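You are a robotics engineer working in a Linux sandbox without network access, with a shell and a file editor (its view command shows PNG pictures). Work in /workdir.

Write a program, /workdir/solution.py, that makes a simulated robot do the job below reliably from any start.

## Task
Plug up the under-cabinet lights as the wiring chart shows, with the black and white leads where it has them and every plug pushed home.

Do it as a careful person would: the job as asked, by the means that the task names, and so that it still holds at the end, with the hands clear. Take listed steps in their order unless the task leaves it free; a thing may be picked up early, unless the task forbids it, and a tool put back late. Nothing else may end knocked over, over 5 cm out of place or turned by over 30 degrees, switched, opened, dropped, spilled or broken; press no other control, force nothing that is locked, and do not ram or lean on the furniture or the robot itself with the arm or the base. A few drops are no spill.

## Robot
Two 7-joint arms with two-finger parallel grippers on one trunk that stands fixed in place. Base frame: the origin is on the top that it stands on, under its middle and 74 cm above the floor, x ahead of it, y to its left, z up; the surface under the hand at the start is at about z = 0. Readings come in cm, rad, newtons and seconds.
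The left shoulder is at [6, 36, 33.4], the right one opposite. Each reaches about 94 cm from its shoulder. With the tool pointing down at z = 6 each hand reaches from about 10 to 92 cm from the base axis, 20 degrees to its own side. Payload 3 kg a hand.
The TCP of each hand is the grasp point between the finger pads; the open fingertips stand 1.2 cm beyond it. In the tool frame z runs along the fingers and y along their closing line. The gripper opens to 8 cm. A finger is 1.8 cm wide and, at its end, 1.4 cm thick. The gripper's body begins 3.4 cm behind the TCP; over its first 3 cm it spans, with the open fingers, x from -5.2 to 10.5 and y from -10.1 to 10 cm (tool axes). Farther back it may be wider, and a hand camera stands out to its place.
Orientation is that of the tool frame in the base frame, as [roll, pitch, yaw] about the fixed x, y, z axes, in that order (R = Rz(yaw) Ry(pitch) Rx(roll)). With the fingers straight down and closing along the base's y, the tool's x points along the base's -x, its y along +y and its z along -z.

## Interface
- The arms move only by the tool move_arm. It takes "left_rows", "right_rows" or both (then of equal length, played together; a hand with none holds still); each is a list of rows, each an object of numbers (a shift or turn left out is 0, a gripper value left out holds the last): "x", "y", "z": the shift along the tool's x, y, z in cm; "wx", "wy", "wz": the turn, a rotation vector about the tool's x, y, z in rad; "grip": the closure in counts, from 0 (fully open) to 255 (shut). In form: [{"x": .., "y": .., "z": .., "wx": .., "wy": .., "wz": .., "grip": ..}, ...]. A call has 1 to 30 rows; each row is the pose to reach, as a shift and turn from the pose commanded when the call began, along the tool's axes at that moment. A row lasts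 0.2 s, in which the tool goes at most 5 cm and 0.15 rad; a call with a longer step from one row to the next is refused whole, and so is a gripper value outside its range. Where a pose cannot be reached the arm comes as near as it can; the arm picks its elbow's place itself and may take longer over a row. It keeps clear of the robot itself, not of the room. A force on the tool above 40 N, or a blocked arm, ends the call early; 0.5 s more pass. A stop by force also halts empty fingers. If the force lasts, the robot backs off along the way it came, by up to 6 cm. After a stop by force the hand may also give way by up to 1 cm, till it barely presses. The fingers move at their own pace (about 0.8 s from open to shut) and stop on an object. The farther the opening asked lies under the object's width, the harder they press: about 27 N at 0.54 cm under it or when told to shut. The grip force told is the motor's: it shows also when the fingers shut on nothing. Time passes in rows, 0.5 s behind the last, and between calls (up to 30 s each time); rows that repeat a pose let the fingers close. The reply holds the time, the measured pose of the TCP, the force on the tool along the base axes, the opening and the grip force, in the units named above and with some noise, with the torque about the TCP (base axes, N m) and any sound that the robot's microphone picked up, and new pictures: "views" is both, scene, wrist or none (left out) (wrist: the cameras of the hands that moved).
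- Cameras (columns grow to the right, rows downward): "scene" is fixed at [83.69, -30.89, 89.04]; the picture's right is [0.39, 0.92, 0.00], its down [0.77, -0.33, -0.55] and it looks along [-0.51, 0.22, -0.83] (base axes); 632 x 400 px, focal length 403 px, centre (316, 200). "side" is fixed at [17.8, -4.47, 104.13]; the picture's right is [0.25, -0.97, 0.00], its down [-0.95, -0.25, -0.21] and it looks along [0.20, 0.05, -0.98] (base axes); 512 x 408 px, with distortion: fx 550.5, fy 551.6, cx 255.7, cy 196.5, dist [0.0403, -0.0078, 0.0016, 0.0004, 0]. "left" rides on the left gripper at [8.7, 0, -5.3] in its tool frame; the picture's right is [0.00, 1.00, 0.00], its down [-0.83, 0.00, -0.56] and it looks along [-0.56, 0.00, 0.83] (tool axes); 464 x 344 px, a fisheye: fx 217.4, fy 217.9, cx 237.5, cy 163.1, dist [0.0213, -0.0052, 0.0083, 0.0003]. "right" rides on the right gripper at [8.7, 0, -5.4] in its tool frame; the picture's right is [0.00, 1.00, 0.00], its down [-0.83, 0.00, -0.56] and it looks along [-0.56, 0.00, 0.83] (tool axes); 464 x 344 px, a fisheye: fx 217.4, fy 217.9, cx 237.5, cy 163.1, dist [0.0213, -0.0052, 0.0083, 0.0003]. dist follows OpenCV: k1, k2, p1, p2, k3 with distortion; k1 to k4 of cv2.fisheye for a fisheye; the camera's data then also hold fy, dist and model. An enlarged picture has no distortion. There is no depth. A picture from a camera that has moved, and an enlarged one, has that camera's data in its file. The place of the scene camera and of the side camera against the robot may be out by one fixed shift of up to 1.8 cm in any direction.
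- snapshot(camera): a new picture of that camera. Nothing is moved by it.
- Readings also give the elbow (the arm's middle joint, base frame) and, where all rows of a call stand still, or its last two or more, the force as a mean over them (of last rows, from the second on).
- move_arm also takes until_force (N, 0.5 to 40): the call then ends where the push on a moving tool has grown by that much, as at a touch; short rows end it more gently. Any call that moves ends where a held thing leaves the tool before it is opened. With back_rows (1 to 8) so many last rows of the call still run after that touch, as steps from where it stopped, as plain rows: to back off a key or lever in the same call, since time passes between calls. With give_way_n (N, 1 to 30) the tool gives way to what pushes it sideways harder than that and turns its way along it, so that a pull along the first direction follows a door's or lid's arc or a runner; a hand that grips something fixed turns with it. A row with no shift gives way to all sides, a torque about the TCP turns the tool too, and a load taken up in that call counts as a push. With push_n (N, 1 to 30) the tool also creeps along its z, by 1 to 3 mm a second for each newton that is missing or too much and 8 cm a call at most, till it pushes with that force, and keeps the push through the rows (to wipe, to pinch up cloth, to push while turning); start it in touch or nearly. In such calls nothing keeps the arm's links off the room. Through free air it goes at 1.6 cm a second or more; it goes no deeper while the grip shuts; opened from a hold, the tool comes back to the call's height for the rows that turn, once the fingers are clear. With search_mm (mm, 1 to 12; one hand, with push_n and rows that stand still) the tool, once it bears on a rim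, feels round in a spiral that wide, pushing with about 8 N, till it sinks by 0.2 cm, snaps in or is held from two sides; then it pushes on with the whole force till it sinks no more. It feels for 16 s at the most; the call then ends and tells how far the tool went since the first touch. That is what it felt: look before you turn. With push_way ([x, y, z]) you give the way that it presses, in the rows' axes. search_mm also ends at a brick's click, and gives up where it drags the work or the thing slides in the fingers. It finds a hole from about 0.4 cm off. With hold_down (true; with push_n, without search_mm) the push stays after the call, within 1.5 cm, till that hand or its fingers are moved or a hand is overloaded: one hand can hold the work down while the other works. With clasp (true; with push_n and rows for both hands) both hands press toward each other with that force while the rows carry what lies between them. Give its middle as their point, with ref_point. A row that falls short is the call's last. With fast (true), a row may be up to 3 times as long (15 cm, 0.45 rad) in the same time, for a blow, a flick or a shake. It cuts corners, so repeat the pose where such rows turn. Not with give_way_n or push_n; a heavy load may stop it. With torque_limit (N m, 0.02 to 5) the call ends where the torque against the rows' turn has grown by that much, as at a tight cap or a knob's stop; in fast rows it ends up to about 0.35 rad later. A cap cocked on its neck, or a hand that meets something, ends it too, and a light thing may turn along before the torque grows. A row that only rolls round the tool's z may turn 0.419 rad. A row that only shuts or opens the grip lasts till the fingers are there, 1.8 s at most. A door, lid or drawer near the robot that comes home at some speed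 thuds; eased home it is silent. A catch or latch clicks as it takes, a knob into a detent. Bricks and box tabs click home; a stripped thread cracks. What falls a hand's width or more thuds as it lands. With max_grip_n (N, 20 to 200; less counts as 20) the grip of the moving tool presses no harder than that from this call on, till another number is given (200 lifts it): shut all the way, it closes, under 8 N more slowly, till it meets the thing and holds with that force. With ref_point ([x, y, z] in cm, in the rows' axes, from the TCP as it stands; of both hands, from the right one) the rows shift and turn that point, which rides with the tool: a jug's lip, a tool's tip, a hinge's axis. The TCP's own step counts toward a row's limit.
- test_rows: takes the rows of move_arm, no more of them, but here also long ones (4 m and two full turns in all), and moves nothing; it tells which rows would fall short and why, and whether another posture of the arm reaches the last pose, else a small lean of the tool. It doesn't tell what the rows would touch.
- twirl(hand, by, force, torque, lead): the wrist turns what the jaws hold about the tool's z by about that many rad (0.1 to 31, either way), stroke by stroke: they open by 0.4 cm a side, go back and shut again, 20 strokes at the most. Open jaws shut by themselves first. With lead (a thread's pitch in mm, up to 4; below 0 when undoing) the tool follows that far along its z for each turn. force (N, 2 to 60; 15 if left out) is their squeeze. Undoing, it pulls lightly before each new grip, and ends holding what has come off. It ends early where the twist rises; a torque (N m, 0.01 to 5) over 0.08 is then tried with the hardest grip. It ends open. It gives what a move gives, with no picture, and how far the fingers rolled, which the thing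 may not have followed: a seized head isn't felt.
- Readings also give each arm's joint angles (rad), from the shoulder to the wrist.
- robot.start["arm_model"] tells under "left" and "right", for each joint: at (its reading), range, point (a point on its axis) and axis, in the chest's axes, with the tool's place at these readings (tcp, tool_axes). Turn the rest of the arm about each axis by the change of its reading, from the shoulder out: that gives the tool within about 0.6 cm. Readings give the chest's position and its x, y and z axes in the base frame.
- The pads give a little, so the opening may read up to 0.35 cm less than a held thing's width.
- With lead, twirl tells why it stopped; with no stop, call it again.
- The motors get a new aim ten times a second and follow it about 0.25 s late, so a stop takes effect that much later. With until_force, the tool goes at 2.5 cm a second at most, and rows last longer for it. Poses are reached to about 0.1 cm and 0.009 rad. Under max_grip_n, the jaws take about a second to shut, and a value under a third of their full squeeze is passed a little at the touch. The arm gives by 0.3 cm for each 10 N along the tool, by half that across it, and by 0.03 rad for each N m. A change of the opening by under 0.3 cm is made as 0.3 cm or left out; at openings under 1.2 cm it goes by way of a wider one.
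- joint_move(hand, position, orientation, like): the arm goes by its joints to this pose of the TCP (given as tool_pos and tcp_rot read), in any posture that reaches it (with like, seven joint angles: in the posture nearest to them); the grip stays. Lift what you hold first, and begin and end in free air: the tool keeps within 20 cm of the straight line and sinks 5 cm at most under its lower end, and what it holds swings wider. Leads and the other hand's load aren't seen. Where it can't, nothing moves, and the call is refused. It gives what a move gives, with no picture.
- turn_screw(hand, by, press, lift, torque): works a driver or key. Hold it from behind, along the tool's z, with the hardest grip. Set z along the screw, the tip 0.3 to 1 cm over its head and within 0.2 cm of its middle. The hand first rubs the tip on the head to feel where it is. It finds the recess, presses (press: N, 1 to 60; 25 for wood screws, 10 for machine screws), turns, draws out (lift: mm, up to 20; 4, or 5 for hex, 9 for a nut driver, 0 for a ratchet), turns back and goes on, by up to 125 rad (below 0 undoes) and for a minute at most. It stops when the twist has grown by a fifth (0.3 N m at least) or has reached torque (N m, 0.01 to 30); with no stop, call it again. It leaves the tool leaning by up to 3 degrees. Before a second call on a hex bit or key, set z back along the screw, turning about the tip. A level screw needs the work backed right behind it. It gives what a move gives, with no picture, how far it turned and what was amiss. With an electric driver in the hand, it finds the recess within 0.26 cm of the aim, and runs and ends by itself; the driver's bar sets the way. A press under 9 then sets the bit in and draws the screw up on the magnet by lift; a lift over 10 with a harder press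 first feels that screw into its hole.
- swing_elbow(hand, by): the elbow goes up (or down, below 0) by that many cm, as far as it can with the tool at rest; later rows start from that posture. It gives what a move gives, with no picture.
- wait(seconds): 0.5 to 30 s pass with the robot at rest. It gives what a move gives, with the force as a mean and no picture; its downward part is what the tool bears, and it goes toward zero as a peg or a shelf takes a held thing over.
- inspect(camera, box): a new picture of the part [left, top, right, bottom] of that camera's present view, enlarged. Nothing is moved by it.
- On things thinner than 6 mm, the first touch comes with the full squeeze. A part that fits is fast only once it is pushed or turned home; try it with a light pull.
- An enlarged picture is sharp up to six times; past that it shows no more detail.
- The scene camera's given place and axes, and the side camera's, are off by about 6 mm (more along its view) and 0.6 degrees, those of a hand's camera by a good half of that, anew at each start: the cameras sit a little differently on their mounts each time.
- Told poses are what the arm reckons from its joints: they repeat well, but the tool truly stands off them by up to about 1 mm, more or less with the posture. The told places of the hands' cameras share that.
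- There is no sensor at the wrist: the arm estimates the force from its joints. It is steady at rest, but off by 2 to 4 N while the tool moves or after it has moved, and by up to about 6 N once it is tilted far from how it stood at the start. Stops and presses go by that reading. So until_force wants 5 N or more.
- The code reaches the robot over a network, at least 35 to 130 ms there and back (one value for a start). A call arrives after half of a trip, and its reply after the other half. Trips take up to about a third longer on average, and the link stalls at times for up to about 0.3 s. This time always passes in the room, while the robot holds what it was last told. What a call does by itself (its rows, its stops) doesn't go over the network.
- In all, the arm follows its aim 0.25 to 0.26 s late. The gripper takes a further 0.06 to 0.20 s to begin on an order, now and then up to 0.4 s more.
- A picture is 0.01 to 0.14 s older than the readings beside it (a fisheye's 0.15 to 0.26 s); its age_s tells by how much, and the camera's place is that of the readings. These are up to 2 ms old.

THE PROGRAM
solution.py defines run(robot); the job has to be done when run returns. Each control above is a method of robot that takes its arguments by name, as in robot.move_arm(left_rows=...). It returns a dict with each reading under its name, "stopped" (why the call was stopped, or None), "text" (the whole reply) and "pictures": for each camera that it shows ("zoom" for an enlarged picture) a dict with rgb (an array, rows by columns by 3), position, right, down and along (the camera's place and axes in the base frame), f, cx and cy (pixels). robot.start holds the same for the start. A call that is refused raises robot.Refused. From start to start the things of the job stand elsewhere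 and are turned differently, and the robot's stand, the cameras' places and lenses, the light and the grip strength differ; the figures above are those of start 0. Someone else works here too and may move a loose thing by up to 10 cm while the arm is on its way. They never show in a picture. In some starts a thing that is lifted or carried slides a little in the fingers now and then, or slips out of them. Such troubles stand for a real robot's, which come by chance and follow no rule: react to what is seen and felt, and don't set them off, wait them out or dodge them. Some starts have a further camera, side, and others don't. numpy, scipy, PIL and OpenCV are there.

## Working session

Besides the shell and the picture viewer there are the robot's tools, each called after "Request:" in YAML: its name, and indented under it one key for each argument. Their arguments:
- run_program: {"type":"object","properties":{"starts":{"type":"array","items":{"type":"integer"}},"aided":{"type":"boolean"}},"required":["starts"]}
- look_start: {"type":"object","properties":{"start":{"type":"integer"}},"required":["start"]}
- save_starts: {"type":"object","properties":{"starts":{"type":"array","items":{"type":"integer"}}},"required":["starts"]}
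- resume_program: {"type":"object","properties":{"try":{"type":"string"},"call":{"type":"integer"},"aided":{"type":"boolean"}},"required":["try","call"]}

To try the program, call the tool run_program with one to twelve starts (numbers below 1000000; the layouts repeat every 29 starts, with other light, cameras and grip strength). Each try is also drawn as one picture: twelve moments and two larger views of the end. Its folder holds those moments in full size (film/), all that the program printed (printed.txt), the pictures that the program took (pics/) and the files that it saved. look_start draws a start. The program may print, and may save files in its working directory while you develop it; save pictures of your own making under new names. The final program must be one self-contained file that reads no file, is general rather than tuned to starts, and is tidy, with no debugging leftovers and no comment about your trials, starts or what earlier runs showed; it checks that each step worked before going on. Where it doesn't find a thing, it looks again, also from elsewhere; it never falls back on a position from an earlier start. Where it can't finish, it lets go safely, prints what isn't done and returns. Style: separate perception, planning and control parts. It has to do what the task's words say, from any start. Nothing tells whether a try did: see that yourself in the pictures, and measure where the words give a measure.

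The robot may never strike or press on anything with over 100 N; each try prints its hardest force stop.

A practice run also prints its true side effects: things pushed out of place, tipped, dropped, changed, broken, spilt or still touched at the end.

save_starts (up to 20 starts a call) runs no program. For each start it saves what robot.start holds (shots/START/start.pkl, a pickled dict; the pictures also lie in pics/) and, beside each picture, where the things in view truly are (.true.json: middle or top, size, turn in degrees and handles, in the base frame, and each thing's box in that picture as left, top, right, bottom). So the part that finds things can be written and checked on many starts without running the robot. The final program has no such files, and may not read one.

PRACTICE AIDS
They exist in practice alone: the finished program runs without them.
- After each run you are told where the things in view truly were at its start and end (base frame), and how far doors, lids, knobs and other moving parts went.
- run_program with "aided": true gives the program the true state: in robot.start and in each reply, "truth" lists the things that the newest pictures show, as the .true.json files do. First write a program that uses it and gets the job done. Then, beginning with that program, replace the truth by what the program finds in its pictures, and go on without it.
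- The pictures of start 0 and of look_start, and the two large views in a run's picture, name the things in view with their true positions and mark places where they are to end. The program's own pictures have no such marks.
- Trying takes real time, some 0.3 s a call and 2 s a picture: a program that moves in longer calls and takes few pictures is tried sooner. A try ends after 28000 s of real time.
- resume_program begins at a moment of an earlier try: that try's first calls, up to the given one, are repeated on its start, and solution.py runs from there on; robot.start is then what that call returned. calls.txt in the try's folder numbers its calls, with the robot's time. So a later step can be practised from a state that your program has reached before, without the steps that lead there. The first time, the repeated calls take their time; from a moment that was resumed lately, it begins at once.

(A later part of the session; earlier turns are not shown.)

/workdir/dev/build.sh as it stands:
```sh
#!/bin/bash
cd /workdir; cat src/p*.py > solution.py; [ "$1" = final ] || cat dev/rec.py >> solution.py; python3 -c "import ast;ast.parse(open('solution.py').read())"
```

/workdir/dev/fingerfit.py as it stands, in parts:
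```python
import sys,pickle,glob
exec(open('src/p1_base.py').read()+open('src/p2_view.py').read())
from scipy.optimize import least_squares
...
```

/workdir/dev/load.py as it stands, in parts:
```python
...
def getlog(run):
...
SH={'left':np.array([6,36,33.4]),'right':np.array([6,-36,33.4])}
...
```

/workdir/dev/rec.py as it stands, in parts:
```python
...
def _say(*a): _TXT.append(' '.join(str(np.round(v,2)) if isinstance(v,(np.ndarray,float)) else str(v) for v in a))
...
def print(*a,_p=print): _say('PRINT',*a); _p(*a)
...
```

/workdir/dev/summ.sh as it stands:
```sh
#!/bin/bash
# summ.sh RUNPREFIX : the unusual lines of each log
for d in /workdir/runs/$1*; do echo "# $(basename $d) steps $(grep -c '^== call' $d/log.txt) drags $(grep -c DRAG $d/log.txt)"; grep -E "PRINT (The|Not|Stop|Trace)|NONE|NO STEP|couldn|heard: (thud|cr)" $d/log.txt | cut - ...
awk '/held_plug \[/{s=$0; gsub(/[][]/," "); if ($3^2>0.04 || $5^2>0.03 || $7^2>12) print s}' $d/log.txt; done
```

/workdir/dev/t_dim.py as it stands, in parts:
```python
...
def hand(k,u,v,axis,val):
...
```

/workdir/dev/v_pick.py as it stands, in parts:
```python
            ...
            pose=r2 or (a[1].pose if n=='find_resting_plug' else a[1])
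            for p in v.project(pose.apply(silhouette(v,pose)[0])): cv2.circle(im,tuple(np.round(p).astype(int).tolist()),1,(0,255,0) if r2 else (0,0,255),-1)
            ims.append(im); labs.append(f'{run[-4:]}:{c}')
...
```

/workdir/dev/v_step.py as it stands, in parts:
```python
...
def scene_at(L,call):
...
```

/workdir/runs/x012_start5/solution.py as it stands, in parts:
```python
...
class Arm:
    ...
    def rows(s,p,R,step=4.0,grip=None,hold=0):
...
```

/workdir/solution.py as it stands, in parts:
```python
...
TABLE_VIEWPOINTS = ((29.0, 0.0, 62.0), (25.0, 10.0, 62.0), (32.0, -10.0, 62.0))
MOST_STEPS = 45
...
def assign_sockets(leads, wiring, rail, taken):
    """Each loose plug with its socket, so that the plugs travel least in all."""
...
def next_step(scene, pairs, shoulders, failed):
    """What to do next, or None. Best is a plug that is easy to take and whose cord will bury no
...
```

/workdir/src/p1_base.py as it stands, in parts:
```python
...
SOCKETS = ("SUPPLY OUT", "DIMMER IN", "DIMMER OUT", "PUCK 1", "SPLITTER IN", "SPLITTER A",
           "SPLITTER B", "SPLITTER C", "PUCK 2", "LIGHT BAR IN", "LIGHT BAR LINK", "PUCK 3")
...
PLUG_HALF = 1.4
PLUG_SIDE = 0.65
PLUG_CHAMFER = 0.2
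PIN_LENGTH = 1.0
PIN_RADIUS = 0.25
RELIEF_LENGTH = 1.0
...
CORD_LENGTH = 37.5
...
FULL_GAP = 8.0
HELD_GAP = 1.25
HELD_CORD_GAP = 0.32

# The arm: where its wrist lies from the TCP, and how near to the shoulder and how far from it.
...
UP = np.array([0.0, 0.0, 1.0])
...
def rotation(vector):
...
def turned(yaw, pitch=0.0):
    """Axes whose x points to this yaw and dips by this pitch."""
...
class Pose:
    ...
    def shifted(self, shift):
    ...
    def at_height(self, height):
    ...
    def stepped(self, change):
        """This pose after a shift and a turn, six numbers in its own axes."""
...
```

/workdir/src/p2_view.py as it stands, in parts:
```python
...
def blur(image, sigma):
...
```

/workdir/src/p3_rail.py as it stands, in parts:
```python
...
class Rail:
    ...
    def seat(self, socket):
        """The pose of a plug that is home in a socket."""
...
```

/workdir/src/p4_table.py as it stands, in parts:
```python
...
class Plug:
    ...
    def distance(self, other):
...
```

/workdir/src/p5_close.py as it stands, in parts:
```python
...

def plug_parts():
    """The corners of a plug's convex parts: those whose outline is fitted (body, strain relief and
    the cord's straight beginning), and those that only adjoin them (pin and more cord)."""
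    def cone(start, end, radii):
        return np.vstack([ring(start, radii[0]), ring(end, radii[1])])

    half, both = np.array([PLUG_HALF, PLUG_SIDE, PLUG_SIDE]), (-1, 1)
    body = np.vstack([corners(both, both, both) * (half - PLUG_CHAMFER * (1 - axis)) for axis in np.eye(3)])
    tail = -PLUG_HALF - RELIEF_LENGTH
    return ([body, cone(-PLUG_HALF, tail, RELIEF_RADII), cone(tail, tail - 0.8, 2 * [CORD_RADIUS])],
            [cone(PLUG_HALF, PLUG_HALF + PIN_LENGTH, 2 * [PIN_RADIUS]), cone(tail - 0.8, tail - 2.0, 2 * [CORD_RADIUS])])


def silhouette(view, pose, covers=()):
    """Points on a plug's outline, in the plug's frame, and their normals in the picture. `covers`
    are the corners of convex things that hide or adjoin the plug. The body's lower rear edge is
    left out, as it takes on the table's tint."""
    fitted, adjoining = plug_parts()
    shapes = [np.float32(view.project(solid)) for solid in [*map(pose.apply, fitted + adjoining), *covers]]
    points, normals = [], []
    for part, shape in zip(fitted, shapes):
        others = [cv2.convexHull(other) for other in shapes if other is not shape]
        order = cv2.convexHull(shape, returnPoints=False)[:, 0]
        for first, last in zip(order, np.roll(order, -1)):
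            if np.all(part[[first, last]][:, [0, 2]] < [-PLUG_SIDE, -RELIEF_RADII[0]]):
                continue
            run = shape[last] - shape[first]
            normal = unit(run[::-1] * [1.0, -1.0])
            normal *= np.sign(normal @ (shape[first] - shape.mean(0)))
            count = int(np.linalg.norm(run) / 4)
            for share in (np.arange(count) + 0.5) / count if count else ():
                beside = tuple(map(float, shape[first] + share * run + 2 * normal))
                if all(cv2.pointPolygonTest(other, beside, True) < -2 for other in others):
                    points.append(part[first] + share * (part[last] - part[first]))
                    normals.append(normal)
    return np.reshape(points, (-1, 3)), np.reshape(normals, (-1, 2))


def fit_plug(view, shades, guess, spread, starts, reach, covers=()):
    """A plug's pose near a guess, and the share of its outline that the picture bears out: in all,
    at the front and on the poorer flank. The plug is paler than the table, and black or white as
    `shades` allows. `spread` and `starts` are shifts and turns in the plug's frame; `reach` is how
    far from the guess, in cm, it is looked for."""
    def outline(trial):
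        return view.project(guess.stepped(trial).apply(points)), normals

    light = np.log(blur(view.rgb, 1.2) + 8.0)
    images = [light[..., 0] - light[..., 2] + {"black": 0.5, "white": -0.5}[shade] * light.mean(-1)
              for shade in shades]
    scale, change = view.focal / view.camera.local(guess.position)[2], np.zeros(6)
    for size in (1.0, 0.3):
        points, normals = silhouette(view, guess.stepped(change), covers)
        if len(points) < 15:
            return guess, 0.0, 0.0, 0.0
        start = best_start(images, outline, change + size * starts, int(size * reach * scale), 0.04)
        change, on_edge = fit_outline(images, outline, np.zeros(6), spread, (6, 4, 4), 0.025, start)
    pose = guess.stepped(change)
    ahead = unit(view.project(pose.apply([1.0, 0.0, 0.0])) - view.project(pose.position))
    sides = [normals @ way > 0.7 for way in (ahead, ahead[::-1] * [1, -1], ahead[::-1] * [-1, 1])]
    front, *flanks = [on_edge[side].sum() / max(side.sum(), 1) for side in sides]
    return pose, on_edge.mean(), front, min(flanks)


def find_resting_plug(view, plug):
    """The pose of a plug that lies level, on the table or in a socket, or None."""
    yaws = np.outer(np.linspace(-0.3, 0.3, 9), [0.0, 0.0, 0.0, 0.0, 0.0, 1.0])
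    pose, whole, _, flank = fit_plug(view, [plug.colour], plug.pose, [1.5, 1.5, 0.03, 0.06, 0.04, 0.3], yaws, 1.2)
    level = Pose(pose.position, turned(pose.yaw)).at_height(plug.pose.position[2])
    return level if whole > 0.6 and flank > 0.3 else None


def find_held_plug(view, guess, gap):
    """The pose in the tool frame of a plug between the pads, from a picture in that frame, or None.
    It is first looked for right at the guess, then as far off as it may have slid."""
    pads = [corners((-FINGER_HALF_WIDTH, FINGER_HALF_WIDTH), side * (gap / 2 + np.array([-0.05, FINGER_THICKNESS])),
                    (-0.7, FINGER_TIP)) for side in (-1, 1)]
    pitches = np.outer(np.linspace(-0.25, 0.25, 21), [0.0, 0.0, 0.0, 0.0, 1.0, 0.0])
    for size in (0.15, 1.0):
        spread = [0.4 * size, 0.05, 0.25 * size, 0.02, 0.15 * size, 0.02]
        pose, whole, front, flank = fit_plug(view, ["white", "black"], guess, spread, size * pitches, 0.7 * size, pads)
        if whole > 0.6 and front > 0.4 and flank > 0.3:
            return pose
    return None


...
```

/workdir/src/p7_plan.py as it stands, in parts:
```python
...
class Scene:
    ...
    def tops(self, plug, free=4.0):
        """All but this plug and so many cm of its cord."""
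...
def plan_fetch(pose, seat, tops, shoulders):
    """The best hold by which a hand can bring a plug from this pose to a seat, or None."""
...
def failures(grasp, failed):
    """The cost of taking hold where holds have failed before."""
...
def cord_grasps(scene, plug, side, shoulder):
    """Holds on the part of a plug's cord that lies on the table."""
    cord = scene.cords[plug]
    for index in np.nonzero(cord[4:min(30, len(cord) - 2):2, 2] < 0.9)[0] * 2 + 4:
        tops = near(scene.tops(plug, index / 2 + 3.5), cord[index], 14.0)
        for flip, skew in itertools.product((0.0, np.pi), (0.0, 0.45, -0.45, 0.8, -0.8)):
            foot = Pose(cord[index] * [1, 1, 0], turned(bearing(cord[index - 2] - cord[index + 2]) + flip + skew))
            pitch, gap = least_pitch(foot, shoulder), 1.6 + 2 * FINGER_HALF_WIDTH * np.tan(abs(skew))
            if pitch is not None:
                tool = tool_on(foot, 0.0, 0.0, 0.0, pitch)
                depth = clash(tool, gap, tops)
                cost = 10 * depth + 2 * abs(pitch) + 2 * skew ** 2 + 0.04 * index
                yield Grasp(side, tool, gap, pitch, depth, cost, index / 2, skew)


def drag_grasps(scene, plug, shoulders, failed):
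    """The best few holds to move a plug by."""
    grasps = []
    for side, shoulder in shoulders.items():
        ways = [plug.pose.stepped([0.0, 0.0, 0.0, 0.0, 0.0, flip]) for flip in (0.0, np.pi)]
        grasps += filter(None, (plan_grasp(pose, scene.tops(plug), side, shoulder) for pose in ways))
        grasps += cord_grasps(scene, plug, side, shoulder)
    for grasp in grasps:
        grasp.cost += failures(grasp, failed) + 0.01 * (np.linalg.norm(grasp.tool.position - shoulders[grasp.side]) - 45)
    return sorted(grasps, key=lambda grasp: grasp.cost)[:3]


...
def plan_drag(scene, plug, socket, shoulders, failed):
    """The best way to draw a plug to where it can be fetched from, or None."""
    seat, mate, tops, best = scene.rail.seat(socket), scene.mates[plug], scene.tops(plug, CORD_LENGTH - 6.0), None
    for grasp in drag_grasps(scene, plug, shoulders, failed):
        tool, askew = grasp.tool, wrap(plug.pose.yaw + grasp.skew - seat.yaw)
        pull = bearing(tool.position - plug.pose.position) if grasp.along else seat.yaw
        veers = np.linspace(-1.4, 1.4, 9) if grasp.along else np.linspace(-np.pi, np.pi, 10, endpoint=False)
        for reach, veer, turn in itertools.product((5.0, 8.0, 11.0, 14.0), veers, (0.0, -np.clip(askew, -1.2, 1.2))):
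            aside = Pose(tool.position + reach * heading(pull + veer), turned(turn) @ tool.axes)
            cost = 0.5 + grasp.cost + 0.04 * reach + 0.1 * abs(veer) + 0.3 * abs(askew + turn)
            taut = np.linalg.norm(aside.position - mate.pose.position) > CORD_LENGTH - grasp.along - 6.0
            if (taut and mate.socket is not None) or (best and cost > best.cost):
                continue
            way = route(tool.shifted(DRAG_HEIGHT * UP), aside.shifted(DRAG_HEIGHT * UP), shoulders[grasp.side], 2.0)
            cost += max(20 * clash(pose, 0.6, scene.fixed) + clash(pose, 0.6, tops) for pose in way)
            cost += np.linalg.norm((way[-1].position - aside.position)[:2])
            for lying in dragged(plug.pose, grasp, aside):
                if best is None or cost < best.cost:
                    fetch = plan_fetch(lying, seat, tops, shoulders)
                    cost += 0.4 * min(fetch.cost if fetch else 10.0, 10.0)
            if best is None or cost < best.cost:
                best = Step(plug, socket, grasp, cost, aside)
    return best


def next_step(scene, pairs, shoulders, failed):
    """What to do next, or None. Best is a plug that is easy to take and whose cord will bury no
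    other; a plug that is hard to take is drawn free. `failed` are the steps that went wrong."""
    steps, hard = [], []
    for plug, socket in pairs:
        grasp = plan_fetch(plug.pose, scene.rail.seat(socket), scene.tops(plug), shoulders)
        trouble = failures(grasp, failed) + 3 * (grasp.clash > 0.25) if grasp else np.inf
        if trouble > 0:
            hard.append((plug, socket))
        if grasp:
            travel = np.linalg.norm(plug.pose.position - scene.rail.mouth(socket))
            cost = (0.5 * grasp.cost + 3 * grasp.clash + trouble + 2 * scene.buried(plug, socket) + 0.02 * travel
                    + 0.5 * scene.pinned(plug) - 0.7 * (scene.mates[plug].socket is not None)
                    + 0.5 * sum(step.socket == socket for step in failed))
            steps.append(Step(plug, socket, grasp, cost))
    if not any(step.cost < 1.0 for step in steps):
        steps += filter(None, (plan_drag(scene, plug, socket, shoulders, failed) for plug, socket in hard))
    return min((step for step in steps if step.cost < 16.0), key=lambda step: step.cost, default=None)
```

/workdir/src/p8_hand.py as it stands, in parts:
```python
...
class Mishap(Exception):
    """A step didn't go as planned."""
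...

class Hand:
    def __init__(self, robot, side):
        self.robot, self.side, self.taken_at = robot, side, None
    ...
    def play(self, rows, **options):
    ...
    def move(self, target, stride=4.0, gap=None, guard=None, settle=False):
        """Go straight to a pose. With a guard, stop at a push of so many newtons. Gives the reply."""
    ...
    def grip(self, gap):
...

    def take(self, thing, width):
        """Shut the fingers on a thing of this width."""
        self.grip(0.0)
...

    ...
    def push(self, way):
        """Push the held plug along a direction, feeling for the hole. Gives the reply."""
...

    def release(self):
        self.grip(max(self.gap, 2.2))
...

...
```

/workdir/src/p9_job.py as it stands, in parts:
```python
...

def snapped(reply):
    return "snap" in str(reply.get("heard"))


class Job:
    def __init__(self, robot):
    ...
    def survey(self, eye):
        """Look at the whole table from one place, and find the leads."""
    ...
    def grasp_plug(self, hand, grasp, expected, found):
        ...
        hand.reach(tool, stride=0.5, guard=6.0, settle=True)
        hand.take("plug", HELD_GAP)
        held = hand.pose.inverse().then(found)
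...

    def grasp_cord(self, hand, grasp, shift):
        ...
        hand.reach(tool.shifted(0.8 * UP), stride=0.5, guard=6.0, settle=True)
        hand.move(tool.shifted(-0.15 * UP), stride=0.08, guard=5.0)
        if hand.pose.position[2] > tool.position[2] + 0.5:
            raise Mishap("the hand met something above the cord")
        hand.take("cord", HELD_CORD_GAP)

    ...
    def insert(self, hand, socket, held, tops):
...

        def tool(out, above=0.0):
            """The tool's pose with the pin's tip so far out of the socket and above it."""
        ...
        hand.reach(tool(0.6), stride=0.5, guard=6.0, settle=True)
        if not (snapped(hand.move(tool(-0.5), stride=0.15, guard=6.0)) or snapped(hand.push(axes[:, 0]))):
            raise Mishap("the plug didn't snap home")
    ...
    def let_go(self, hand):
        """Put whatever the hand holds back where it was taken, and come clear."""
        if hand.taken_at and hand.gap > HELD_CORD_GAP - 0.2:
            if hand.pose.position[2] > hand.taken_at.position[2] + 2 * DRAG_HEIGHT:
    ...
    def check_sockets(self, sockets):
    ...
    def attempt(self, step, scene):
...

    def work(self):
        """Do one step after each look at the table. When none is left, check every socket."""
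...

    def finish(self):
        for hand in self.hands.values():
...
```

```bash
cd /workdir && python3 - <<'EOF'
p='src/p5_close.py'; s=open(p).read()
s=s.replace('''def plug_parts():''','''def plug_parts(roll):''')
s=s.replace('''    return ([body, cone(-PLUG_HALF''','''    return ([body @ rotation([roll, 0.0, 0.0]), cone(-PLUG_HALF''')
s=s.replace("def silhouette(view, pose, covers=()):","def silhouette(view, pose, roll=0.0, covers=()):").replace("fitted, adjoining = plug_parts()","fitted, adjoining = plug_parts(roll)")
s=s.replace("def fit_plug(view, shades, guess, spread, starts, reach, covers=()):","def fit_plug(view, shades, guess, roll, spread, starts, reach, covers=()):")
s=s.replace("silhouette(view, guess.stepped(change), covers)","silhouette(view, guess.stepped(change), roll, covers)")
s=s.replace('''`shades` allows. `spread` and `starts` are shifts and turns in the plug's frame; `reach` is how
    far from the guess, in cm, it is looked for."""''','''`shades` allows; its body is rolled by `roll` about the pin. `spread` and `starts` are shifts and
    turns in the plug's frame; `reach` is how far from the guess, in cm, it is looked for."""''')
s=s.replace("    light = np.log(blur(view.rgb, 1.2) + 8.0)\n    images = [light[..., 0] - light[..., 2] + {","    light = blur(np.log(view.rgb + 8.0), 1.2)\n    images = [light[..., 0] - light[..., 2] + {")
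old=s[s.index('def find_resting_plug'):s.index('def find_held_plug')]
new='''def find_resting_plug(view, plug):
    """The pose of a plug that lies level, flat or on edge, on the table or in a socket; or None."""
    yaws = np.outer(np.linspace(-0.3, 0.3, 9), [0.0, 0.0, 0.0, 0.0, 0.0, 1.0])
    for roll in (0.0, ON_EDGE):
        pose, whole, _, flank = fit_plug(view, [plug.colour], plug.pose, roll, [1.5, 1.5, 0.03, 0.06, 0.04, 0.3],
                                         yaws, 1.2)
        if whole > 0.6 and flank > 0.3:
            return Pose(pose.position, turned(pose.yaw)).at_height(plug.pose.position[2])
    return None


'''
s=s.replace(old,new)
s=s.replace('''    for size in (0.15, 1.0):
        spread''','''    roll = ON_EDGE if gap > 2 * PLUG_SIDE + 0.06 else 0.0
    for size in (0.15, 1.0):
        spread''').replace('''fit_plug(view, ["white", "black"], guess, spread, size * pitches, 0.7 * size, pads)''','''fit_plug(view, ["white", "black"], guess, roll, spread, size * pitches,
                                             0.7 * size, pads)''')
open(p,'w').write(s)

p='src/p1_base.py'; s=open(p).read()
s=s.replace("PLUG_CHAMFER = 0.2\n","PLUG_CHAMFER = 0.2\nON_EDGE = np.pi / 4\n")
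s=s.replace("HELD_GAP = 1.25\nHELD_CORD_GAP = 0.32\n","PLUG_GAPS = (1.0, 1.65)\nCORD_GAPS = (0.1, 0.55)\n")
open(p,'w').write(s)

p='src/p8_hand.py'; s=open(p).read()
old=s[s.index('    def take('):s.index('    def release(')]
new='''    def take(self, thing, gaps):
        """Shut the fingers on a thing that keeps them between these two gaps."""
        self.grip(0.0)
        self.taken_at = self.pose
        self.check_hold(thing, gaps)

    def check_hold(self, thing, gaps):
        if not gaps[0] < self.gap < gaps[1]:
            raise Mishap(f"the fingers don't hold the {thing}: they are {self.gap:.2f} cm apart")

    def push_home(self, way):
        """Push the held plug along a direction, feeling for the hole, and again if it binds on the
        way in. Tells whether it snapped home."""
        return any(snapped(self.play([{}, {}], push_n=force, search_mm=6.0, push_way=(way @ self.pose.axes).tolist()))
                   for force in (28.0, 30.0, 30.0))

'''
s=s.replace(old,new)
s=s.replace('''class Hand:''','''def snapped(reply):
    return "snap" in str(reply.get("heard"))


class Hand:''')
open(p,'w').write(s)

p='src/p9_job.py'; s=open(p).read()
s=s.replace('''def snapped(reply):
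    return "snap" in str(reply.get("heard"))


''','')
s=s.replace("HELD_CORD_GAP - 0.2","CORD_GAPS[0]").replace("HELD_CORD_GAP","CORD_GAPS").replace("HELD_GAP","PLUG_GAPS")
s=s.replace("or snapped(hand.push(axes[:, 0]))):","or hand.push_home(axes[:, 0])):").replace("hand.push(axes[:, 0])","hand.push_home(axes[:, 0])")
s=s.replace("hand.move(tool.shifted(-0.15 * UP), stride=0.08, guard=5.0)","hand.move(tool, stride=0.1, guard=5.0, settle=True)")
open(p,'w').write(s)

p='src/p7_plan.py'; s=open(p).read()
s=s.replace('''    for index in np.nonzero(cord[4:min(30, len(cord) - 2):2, 2] < 0.9)[0] * 2 + 4:''','''    for index in np.nonzero(cord[4:min(44, len(cord) - 2):2, 2] < 1.4)[0] * 2 + 4:''')
s=s.replace('''    """Holds on the part of a plug's cord that lies on the table."""''','''    """Holds on the part of a plug's cord that lies on the table or just above it."""''')
s=s.replace("cost = 10 * depth + 2 * abs(pitch) + 2 * skew ** 2 + 0.04 * index","cost = 10 * depth + 2 * abs(pitch) + 2 * skew ** 2 + 0.04 * index + 2 * max(cord[index, 2] - 0.8, 0.0)")
s=s.replace('''    """The best few holds to move a plug by."""''','''    """The best few holds to move a plug by, no two of them alike."""''')
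s=s.replace('''    return sorted(grasps, key=lambda grasp: grasp.cost)[:3]
''','''    kinds = {}
    for grasp in sorted(grasps, key=lambda grasp: grasp.cost):
        kinds.setdefault((grasp.side, np.ceil(grasp.along / 4)), grasp)
    return list(kinds.values())[:5]
''')
s=s.replace('''            taut = np.linalg.norm(aside.position - mate.pose.position) > CORD_LENGTH - grasp.along - 6.0
''','''            taut = np.linalg.norm(aside.position - scene.cords[plug][-1]) > CORD_LENGTH - grasp.along - 4.0
''')
s=s.replace("trouble = failures(grasp, failed) + 3 * (grasp.clash > 0.25) if grasp else np.inf","trouble = failures(grasp, failed) + 3 * (grasp.clash > 0.25) if grasp else np.inf")
open(p,'w').write(s)
EOF
sed -i 's/silhouette(v,pose)/silhouette(v,pose)/' dev/v_pick.py
python3 dev/v_step.py 016_start69 251 287 | sed 's/np.float64//g'; (python3 dev/t_held.py 016_start66 016_start69 016_start68 > /tmp/h.txt & python3 dev/t_rej.py 016_start59 016_start64; wait; tail -3 /tmp/h.txt)
```

```text
251 0.47760486602783203 ('SPLITTER B', (2.4927208272641823), 'right', (0.0), (13.0), array([-4.78, -6.42,  0.  ]))
  SPLITTER B [('right', (1.1), (0.0), (13.0), 0.0), ('left', (1.2), (0.0), (13.0), 0.0), ('right', (1.4), (0.0), (17.0), 0.0), ('left', (1.5), (0.0), (17.0), 0.0), ('right', (1.7), (0.0), (21.0), 0.0)]
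  drag 2.4927208272641823
287 0.49918484687805176 ('SPLITTER B', (2.37629200985398), 'right', (0.0), (13.0), array([-4.55, -6.58,  0.  ]))
  SPLITTER B [('right', (1.1), (0.0), (13.0), 0.0), ('left', (1.2), (0.0), (13.0), 0.0), ('right', (1.4), (0.0), (17.0), 0.0), ('right', (1.5), (0.0), (12.0), 0.45), ('left', (1.5), (0.0), (12.0), 0.45)]
  drag 2.37629200985398
016_start59 108 find_resting_plug [ 0.71 -1.18  0.  ] [0.37 0.06 6.88] 0.07
016_start59 110 find_resting_plug [1.89 0.18 0.  ] [ 0.06  0.01 -1.67] 0.06
016_start59 112 find_resting_plug [-1.58 -0.56 -0.  ] [-0.06  0.04 -1.81] 0.09
016_start59 306 find_resting_plug [0.05 0.69 0.  ] [  0.89   0.3  -23.86] 0.24
016_start59 315 find_resting_plug [-0.18  0.62  0.  ] [  1.8    1.67 -24.15] 0.43
016_start64 256 find_held_plug [-0.06  0.    0.03] [ 0.12  0.76 -0.23] 0.65
0 72 none 0 mean [ 0.01 -0.07  1.03] sd [0.04 0.04 0.49] max [0.21 0.16 2.04]
1 72 none 0 mean [ 0.09 -0.1   0.69] sd [0.15 0.09 2.67] max [0.37 0.33 7.2 ]
0.18893194529745314
```

```bash
cd /workdir && cat > dev/t_cover.py <<'EOF'
# every loose plug in every logged scene: is there a clean fetch, or a drag?
args=sys_args=__import__('sys').argv[1:]; __import__('sys').argv[1:]=[]
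exec(open('/workdir/dev/v_step.py').read())
N=H=0; C=[]
for run in sorted(d.split('/')[-1] for p in args for d in glob.glob(f'/workdir/runs/{p}*')):
    L=getlog(run); calls=[c for n,c,a,r in L if n=='table']
    for call in calls[::2]:
        table,sc,pairs=scene_at(L,call)
        for p,s in pairs:
            g=plan_fetch(p.pose,sc.rail.seat(s),sc.tops(p),SH); N+=1
            if g and g.clash<=0.25: continue
            H+=1; d=plan_drag(sc,p,s,SH,[]); C.append(d.cost if d else 99)
            if d is None or d.cost>4.5: print(run,call,SOCKETS[s],p.pose.position,g and round(g.clash,2),d and (round(d.cost,1),round(d.grasp.clash,2),d.grasp.along))
print(N,H,np.percentile(C,[50,90,100]))
EOF
(python3 dev/t_cover.py 015 014 > /tmp/h.txt & python3 dev/t_cover.py 016; wait; cat /tmp/h.txt) | sed 's/np.float64//g'
```

```text
362 54 [1.41 2.27 2.99]
277 37 [1.1  1.49 3.24]
```

```bash
cd /workdir && python3 - <<'EOF'
p='src/p9_job.py'; s=open(p).read()
old=s[s.index('    def work(self):'):s.index('    def finish(self):')]
new='''    def choose(self, eye, last):
        """Look at the table and plan. Gives the scene and the next step, which may be None."""
        scene = self.survey(eye)
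        if last and last.aside and any(plug.distance(last.plug.pose) < 1.0 for plug in scene.mates):
            self.failed.append(last)
        pairs = assign_sockets(scene.leads, self.wiring, self.rail, self.seated)
        return scene, next_step(scene, pairs, self.shoulders, self.failed)

    def work(self):
        """Do one step after each look at the table. When none is left, check every socket, and if
        one is empty, look again from elsewhere."""
        idle, step = 0, None
        for _ in range(MOST_STEPS):
            last, step = step, None
            if len(self.seated) < len(SOCKETS):
                scene, step = self.choose(TABLE_VIEWPOINTS[idle % len(TABLE_VIEWPOINTS)], last)
            if step:
                self.attempt(step, scene)
                continue
            if last or not idle:
                self.check_sockets(range(len(SOCKETS)))
            idle += 1
            if len(self.seated) == len(SOCKETS) or idle > 2 * len(TABLE_VIEWPOINTS):
                return

'''
s=s.replace(old,new); open(p,'w').write(s)
EOF
cat > dev/drop.py <<'EOF'

# ---- development only: lets the held plug fall at random moments, to practise the recovery ----
_play=Hand.play; _rng=[None]
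def _dplay(self,rows,**o):
    if _rng[0] is None: _rng[0]=np.random.default_rng(int(abs(self.robot.start['left_tool_pos'][1]*977+self.robot.start['pictures']['left']['rgb'].sum())))
    g=_rng[0]
    if self.taken_at and self.gap>1.0 and o.get('until_force') in (8.0,) and len(rows)>5 and g.random()<0.11:
        k=int(g.integers(len(rows)//3,len(rows)))+1
        _play(self,rows[:k],**o); _say('DROP at',self.pose.position)
        _play(self,[{'grip':185},{},{}]); r=_play(self,[{'grip':255},{}])
        return dict(r,stopped='the held thing left the tool')
    return _play(self,rows,**o)
Hand.play=_dplay
EOF
sed -i 's/PRINT (The|/DROP|PRINT (The|/' dev/summ.sh
dev/build.sh && cp solution.py dev/sol_019.py && cat dev/drop.py >> solution.py
```

```text
(no output)
```

Request:
run_program:
  starts: [69,70,71,72]

```text
start 69: the program ran to its end; ended at 1019 s after 513 calls; force stops 0; side effects: none; picture: runs/019_start69/film.png
truly, at the start (base frame, cm): black lead middle [27.4, 27.8, 0.3]; black plug middle [39.0, 27.7, 0.7], turned -108.0 degrees; black plug middle [36.8, 21.0, 0.7], turned -108.0 degrees; black lead middle [29.4, 1.6, 0.4]; black plug middle [39.8, 7.0, 0.7], turned -79.0 degrees; black plug middle [40.8, 0.1, 0.7], turned -82.0 degrees; white lead middle [26.0, -4.7, 0.3]; white plug middle [37.5, -6.6, 0.7], turned -115.0 degrees; white plug middle [34.4, -12.8, 0.7], turned -117.0 degrees; white lead middle [31.4, -16.3, 0.4]; white plug middle [41.5, -13.0, 0.7], turned -81.0 degrees; white plug middle [42.6, -19.9, 0.7], turned -81.0 degrees; white lead middle [24.7, -25.5, 0.3]; white plug middle [36.2, -26.6, 0.7], turned -113.0 degrees; white plug middle [33.5, -33.1, 0.7], turned -113.0 degrees; white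 lead middle [33.3, -36.0, 0.3]
truly, at the end (base frame, cm): black lead middle [36.2, 27.0, 1.7]; black plug middle [47.1, 31.5, 3.5], turned -90.0 degrees; black plug middle [47.1, 23.0, 3.5], turned -90.0 degrees; black lead middle [36.6, 9.7, 1.8]; black plug middle [47.1, 18.0, 3.5], turned -90.0 degrees; black plug middle [47.0, 1.7, 3.6], turned -90.0 degrees; white lead middle [36.4, 4.1, 1.6]; white plug middle [47.1, 10.0, 3.5], turned -90.0 degrees; white plug middle [47.1, -3.1, 3.5], turned -90.0 degrees; white lead middle [36.8, -13.1, 1.6]; white plug middle [47.1, -7.9, 3.5], turned -90.0 degrees; white plug middle [47.1, -21.0, 3.5], turned -90.0 degrees; white lead middle [36.7, -20.9, 1.7]; white plug middle [47.1, -12.7, 3.5], turned -90.0 degrees; white plug middle [47.1, -29.5, 3.5], turned -90.0 degrees; white lead middle [38.6, -46.7, 1.7]
The plug for SUPPLY OUT needs another try: the fingers don't hold the plug: they are 0.00 cm apart
The plug for SPLITTER IN needs another try: the fingers don't hold the plug: they are 0.00 cm apart
The plug for LIGHT BAR LINK needs another try: the fingers don't hold the plug: they are 0.00 cm apart
The plug for SPLITTER IN needs another try: the fingers don't hold the plug: they are 0.00 cm apart
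The plug for SPLITTER A needs another try: the fingers don't hold the plug: they are 0.00 cm apart
The plug for SPLITTER B needs another try: the fingers don't hold the plug: they are 0.00 cm apart
The plug for SPLITTER B needs another try: the fingers don't hold the plug: they are 0.00 cm apart
Every plug is home.

start 70: the program ran to its end; ended at 506 s after 256 calls; force stops 0; side effects: none; picture: runs/019_start70/film.png
truly, at the start (base frame, cm): black lead middle [23.7, 35.7, 0.3]; black plug middle [33.9, 41.2, 0.7], turned -79.0 degrees; black plug middle [35.2, 34.3, 0.7], turned -79.0 degrees; black lead middle [24.2, 23.7, 0.3]; black plug middle [35.7, 25.3, 0.7], turned -100.0 degrees; black plug middle [34.5, 18.4, 0.7], turned -100.0 degrees; white lead middle [28.2, 6.0, 0.3]; white plug middle [37.6, 12.7, 0.7], turned -71.0 degrees; white plug middle [39.8, 6.2, 0.7], turned -77.0 degrees; white lead middle [27.3, -0.3, 0.4]; white plug middle [38.9, 1.0, 0.7], turned -100.0 degrees; white plug middle [37.3, -5.8, 0.7], turned -104.0 degrees; white lead middle [28.7, -10.4, 0.3]; white plug middle [40.3, -11.2, 0.7], turned -111.0 degrees; white plug middle [37.7, -17.7, 0.7], turned -111.0 degrees; white lead middle [32.2, -37.1, 0.3]
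truly, at the end (base frame, cm): black lead middle [33.4, 30.0, 0.9]; black plug middle [38.6, 34.4, 0.7], turned -88.0 degrees; black plug middle [47.0, 33.0, 3.4], turned -90.0 degrees; black lead middle [36.6, 20.1, 1.6]; black plug middle [47.1, 28.0, 3.5], turned -90.0 degrees; black plug middle [47.1, 11.7, 3.5], turned -90.0 degrees; white lead middle [33.6, 16.7, 1.0]; white plug middle [47.0, 20.0, 3.5], turned -91.0 degrees; white plug middle [40.6, 7.0, 0.7], turned -111.0 degrees; white lead middle [33.3, 3.4, 1.0]; white plug middle [47.1, 2.1, 3.5], turned -89.0 degrees; white plug middle [37.4, -5.8, 0.7], turned -120.0 degrees; white lead middle [33.3, -17.0, 1.0]; white plug middle [40.4, -11.2, 0.7], turned -96.0 degrees; white plug middle [47.1, -19.5, 3.5], turned -90.0 degrees; white lead middle [34.6, -32.4, 1.0]
The plug for SPLITTER A needs another try: the fingers don't hold the plug: they are 0.00 cm apart
The plug for LIGHT BAR IN needs another try: the fingers don't hold the plug: they are 0.00 cm apart
The plug for SUPPLY OUT needs another try: the fingers don't hold the plug: they are 0.00 cm apart
Stopped: the hand fell short
The left hand didn't get to its rest: the hand fell short
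Not plugged: SUPPLY OUT, SPLITTER A, SPLITTER C, PUCK 2, PUCK 3

start 71: the program ran to its end; ended at 748 s after 367 calls; force stops 0; side effects: none; picture: runs/019_start71/film.png
truly, at the start (base frame, cm): black lead middle [23.9, 39.7, 0.3]; black plug middle [34.9, 43.4, 0.7], turned -89.0 degrees; black plug middle [35.0, 36.3, 0.7], turned -89.0 degrees; black lead middle [26.7, 20.4, 0.3]; black plug middle [34.8, 28.7, 0.7], turned -62.0 degrees; black plug middle [38.2, 22.5, 0.7], turned -62.0 degrees; white lead middle [26.3, 8.3, 0.3]; white plug middle [35.7, 15.2, 0.7], turned -71.0 degrees; white plug middle [37.9, 8.6, 0.7], turned -72.0 degrees; white lead middle [29.1, 2.2, 0.3]; white plug middle [40.6, 2.2, 0.7], turned -103.0 degrees; white plug middle [38.6, -4.4, 0.7], turned -106.0 degrees; white lead middle [20.4, -4.6, 0.3]; white plug middle [31.4, -0.8, 0.7], turned -90.0 degrees; white plug middle [31.6, -7.8, 0.7], turned -88.0 degrees; white lead middle [29.0, -26.7, 0.3]
truly, at the end (base frame, cm): black lead middle [36.2, 42.0, 1.7]; black plug middle [47.1, 46.5, 3.5], turned -90.0 degrees; black plug middle [47.1, 38.0, 3.5], turned -90.0 degrees; black lead middle [36.6, 24.9, 1.6]; black plug middle [47.1, 33.0, 3.5], turned -90.0 degrees; black plug middle [47.1, 16.7, 3.5], turned -90.0 degrees; white lead middle [36.7, 16.8, 1.5]; white plug middle [47.1, 25.0, 3.5], turned -90.0 degrees; white plug middle [47.1, 11.9, 3.5], turned -90.0 degrees; white lead middle [37.6, 3.4, 1.5]; white plug middle [47.1, 7.1, 3.5], turned -90.0 degrees; white plug middle [47.1, -6.0, 3.5], turned -90.0 degrees; white lead middle [36.9, -6.9, 1.7]; white plug middle [47.1, 2.3, 3.5], turned -90.0 degrees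; white plug middle [47.1, -14.5, 3.5], turned -90.0 degrees; white lead middle [36.2, -26.3, 1.8]
The plug for LIGHT BAR LINK needs another try: the fingers don't hold the plug: they are 0.00 cm apart
The plug for SPLITTER C needs another try: the fingers don't hold the plug: they are 0.00 cm apart
Every plug is home.

start 72: the program ran to its end; ended at 687 s after 336 calls; force stops 0; side effects: none; picture: runs/019_start72/film.png
truly, at the start (base frame, cm): black lead middle [31.8, 49.0, 0.3]; black plug middle [43.3, 50.8, 0.7], turned -99.0 degrees; black plug middle [42.2, 43.9, 0.7], turned -99.0 degrees; black lead middle [28.1, 34.6, 0.3]; black plug middle [39.7, 35.0, 0.7], turned -106.0 degrees; black plug middle [37.8, 28.2, 0.7], turned -106.0 degrees; white lead middle [30.1, 14.9, 0.4]; white plug middle [40.6, 20.8, 0.7], turned -76.0 degrees; white plug middle [41.3, 13.7, 0.7], turned -75.0 degrees; white lead middle [24.1, 6.7, 0.3]; white plug middle [35.3, 9.2, 0.7], turned -98.0 degrees; white plug middle [35.0, 2.3, 0.7], turned -95.0 degrees; white lead middle [28.8, -9.0, 0.3]; white plug middle [40.2, -6.7, 0.7], turned -96.0 degrees; white plug middle [39.4, -13.6, 0.7], turned -96.0 degrees; white lead middle [29.4, -22.1, 0.3]
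truly, at the end (base frame, cm): black lead middle [36.2, 47.6, 1.7]; black plug middle [47.1, 51.5, 3.5], turned -90.0 degrees; black plug middle [47.1, 43.0, 3.5], turned -90.0 degrees; black lead middle [36.6, 30.0, 1.7]; black plug middle [47.1, 38.0, 3.5], turned -90.0 degrees; black plug middle [47.1, 21.7, 3.5], turned -90.0 degrees; white lead middle [36.5, 22.8, 1.5]; white plug middle [47.0, 30.0, 3.5], turned -89.0 degrees; white plug middle [47.1, 16.9, 3.5], turned -90.0 degrees; white lead middle [36.4, 5.3, 1.7]; white plug middle [47.1, 12.1, 3.5], turned -90.0 degrees; white plug middle [47.1, -1.0, 3.5], turned -90.0 degrees; white lead middle [36.6, -0.9, 1.8]; white plug middle [47.0, 7.3, 3.5], turned -90.0 degrees; white plug middle [47.0, -9.5, 3.5], turned -90.0 degrees; white lead middle [36.2, -22.0, 1.8]
Every plug is home.
```

```bash
cd /workdir; ls; ls runs | tail -20; wc -l src/*; cat dev/build.sh; tail -40 runs/019_start70/log.txt
```

```text
dev
pics
runs
shots
solution.py
src
start0
014_start9
015_start58
015_start60
015_start63
015_start75
016_start59
016_start61
016_start62
016_start64
016_start66
016_start68
016_start69
016_start83
017_start59
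018_start68
019_start69
019_start70
019_start71
019_start72
x012_start5
  143 src/p1_base.py
  152 src/p2_view.py
   83 src/p3_rail.py
  226 src/p4_table.py
  128 src/p5_close.py
   65 src/p6_chart.py
  332 src/p7_plan.py
  130 src/p8_hand.py
  256 src/p9_job.py
 1515 total
#!/bin/bash
cd /workdir; cat src/p*.py > solution.py; [ "$1" = final ] || cat dev/rec.py >> solution.py; python3 -c "import ast;ast.parse(open('solution.py').read())"
PRINT The plug for SUPPLY OUT needs another try: the fingers don't hold the plug: they are 0.00 cm apart
leads black [ 8. 12.] [38.5, 37.0]
leads white [2. 2. 3. 3.] [38.0, 38.0, 37.5, 37.5]
== call 159 step LIGHT BAR IN white right [ 38.7 -20. ] yaw -10 clash 0.0 pitch 0.0 cost 0.71
162 resting_plug [-0.05  0.09  0.  ] [ 0.   0.  -0.4]
168 held_plug [-0.01 -0.   -0.03] [0.1 1.1 0. ]
mouth [ 48.35 -19.49   3.48] [-0.05 -0.   -0.02]
170 held_plug [ 0.   -0.   -0.01] [-0.   0.2 -0.1]
mouth [ 48.37 -19.5    3.49] [-0.03 -0.01 -0.01]
  call 173 right stopped: it sank and bears again, or is held from two sides; the commanded pose heard: snap [46.95, -19.51, 4.28] F [-3.9, 0.3, 1.1] gap 1.22 [0.64, -0.01, 0.04]
leads black [5. 7.] [39.0, 37.0]
leads white [2. 3. 3. 3.] [38.0, 38.0, 37.5, 38.0]
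== call 180 step SPLITTER IN black left [34.6 18.3] yaw -30 clash 0.0 pitch 0.0 cost 1.18
183 resting_plug [0.18 0.05 0.  ] [0.  0.  1.1]
189 held_plug [-0.03 -0.01 -0.05] [-0.1  1.6 -0.3]
mouth [48.29 11.74  3.47] [-0.08  0.03 -0.03]
191 held_plug [ 0.01  0.01 -0.02] [0.  0.6 0.1]
mouth [48.29 11.75  3.47] [-0.08  0.04 -0.03]
  call 194 left stopped: it sank and bears again, or is held from two sides; the commanded pose heard: snap [46.9, 11.76, 4.35] F [-2.5, 0.9, -0.3] gap 1.22 [0.61, -0.01, 0.11]
leads black [11. 12.] [38.5, 39.0]
leads white [2. 2. 3. 3.] [38.0, 38.0, 38.0, 37.5]
== call 201 step PUCK 1 white left [37.4 12.6] yaw 15 clash 0.0 pitch 0.0 cost 0.91 DRAG 2.0 0.0 [-4.8 -1.4]
203 resting_plug [0.21 0.14 0.  ] [0.  0.  3.5]
leads black [11. 13.] [39.0, 38.5]
leads white [2. 2. 2. 6.] [38.0, 38.0, 38.0, 37.5]
== call 217 step PUCK 1 white left [32.8 10.4] yaw 5 clash 0.0 pitch 0.0 cost 0.37
219 resting_plug [-0.04  0.06  0.  ] [ 0.   0.  -1.9]
225 held_plug [-0.01 -0.   -0.03] [ 0.   1.1 -0.3]
mouth [48.32 20.09  3.48] [-0.04  0.08 -0.02]
227 held_plug [ 0.02  0.   -0.01] [-0.   0.4  0.1]
mouth [48.31 20.06  3.48] [-0.05  0.05 -0.02]
  call 229 left stopped: the force on the tool changed by as much as was asked; the commanded p heard: None [46.12, 19.98, 4.24] F [-2.7, 1.7, -0.9] gap 1.22
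  call 230 left stopped: it sank and bears again, or is held from two sides; the commanded pose heard: snap [46.88, 20.1, 4.28] F [-2.3, 1.3, -0.2] gap 1.22 [0.68, 0.08, 0.03]
leads black [12. 13.] [38.5, 38.5]
leads white [2. 2. 3. 3.] [38.0, 38.0, 38.0, 38.0]
== call 237 step SUPPLY OUT black left [35.  41.6] yaw 50 clash 0.0 pitch -0.12 cost 1.15 DRAG 2.0 0.0 [ 1.69 -4.71]
239 resting_plug [ 0.14 -0.    0.  ] [ 0.   0.  -1.3]
PRINT Stopped: the hand fell short
PRINT The left hand didn't get to its rest: the hand fell short
PRINT Not plugged: SUPPLY OUT, SPLITTER A, SPLITTER C, PUCK 2, PUCK 3
```

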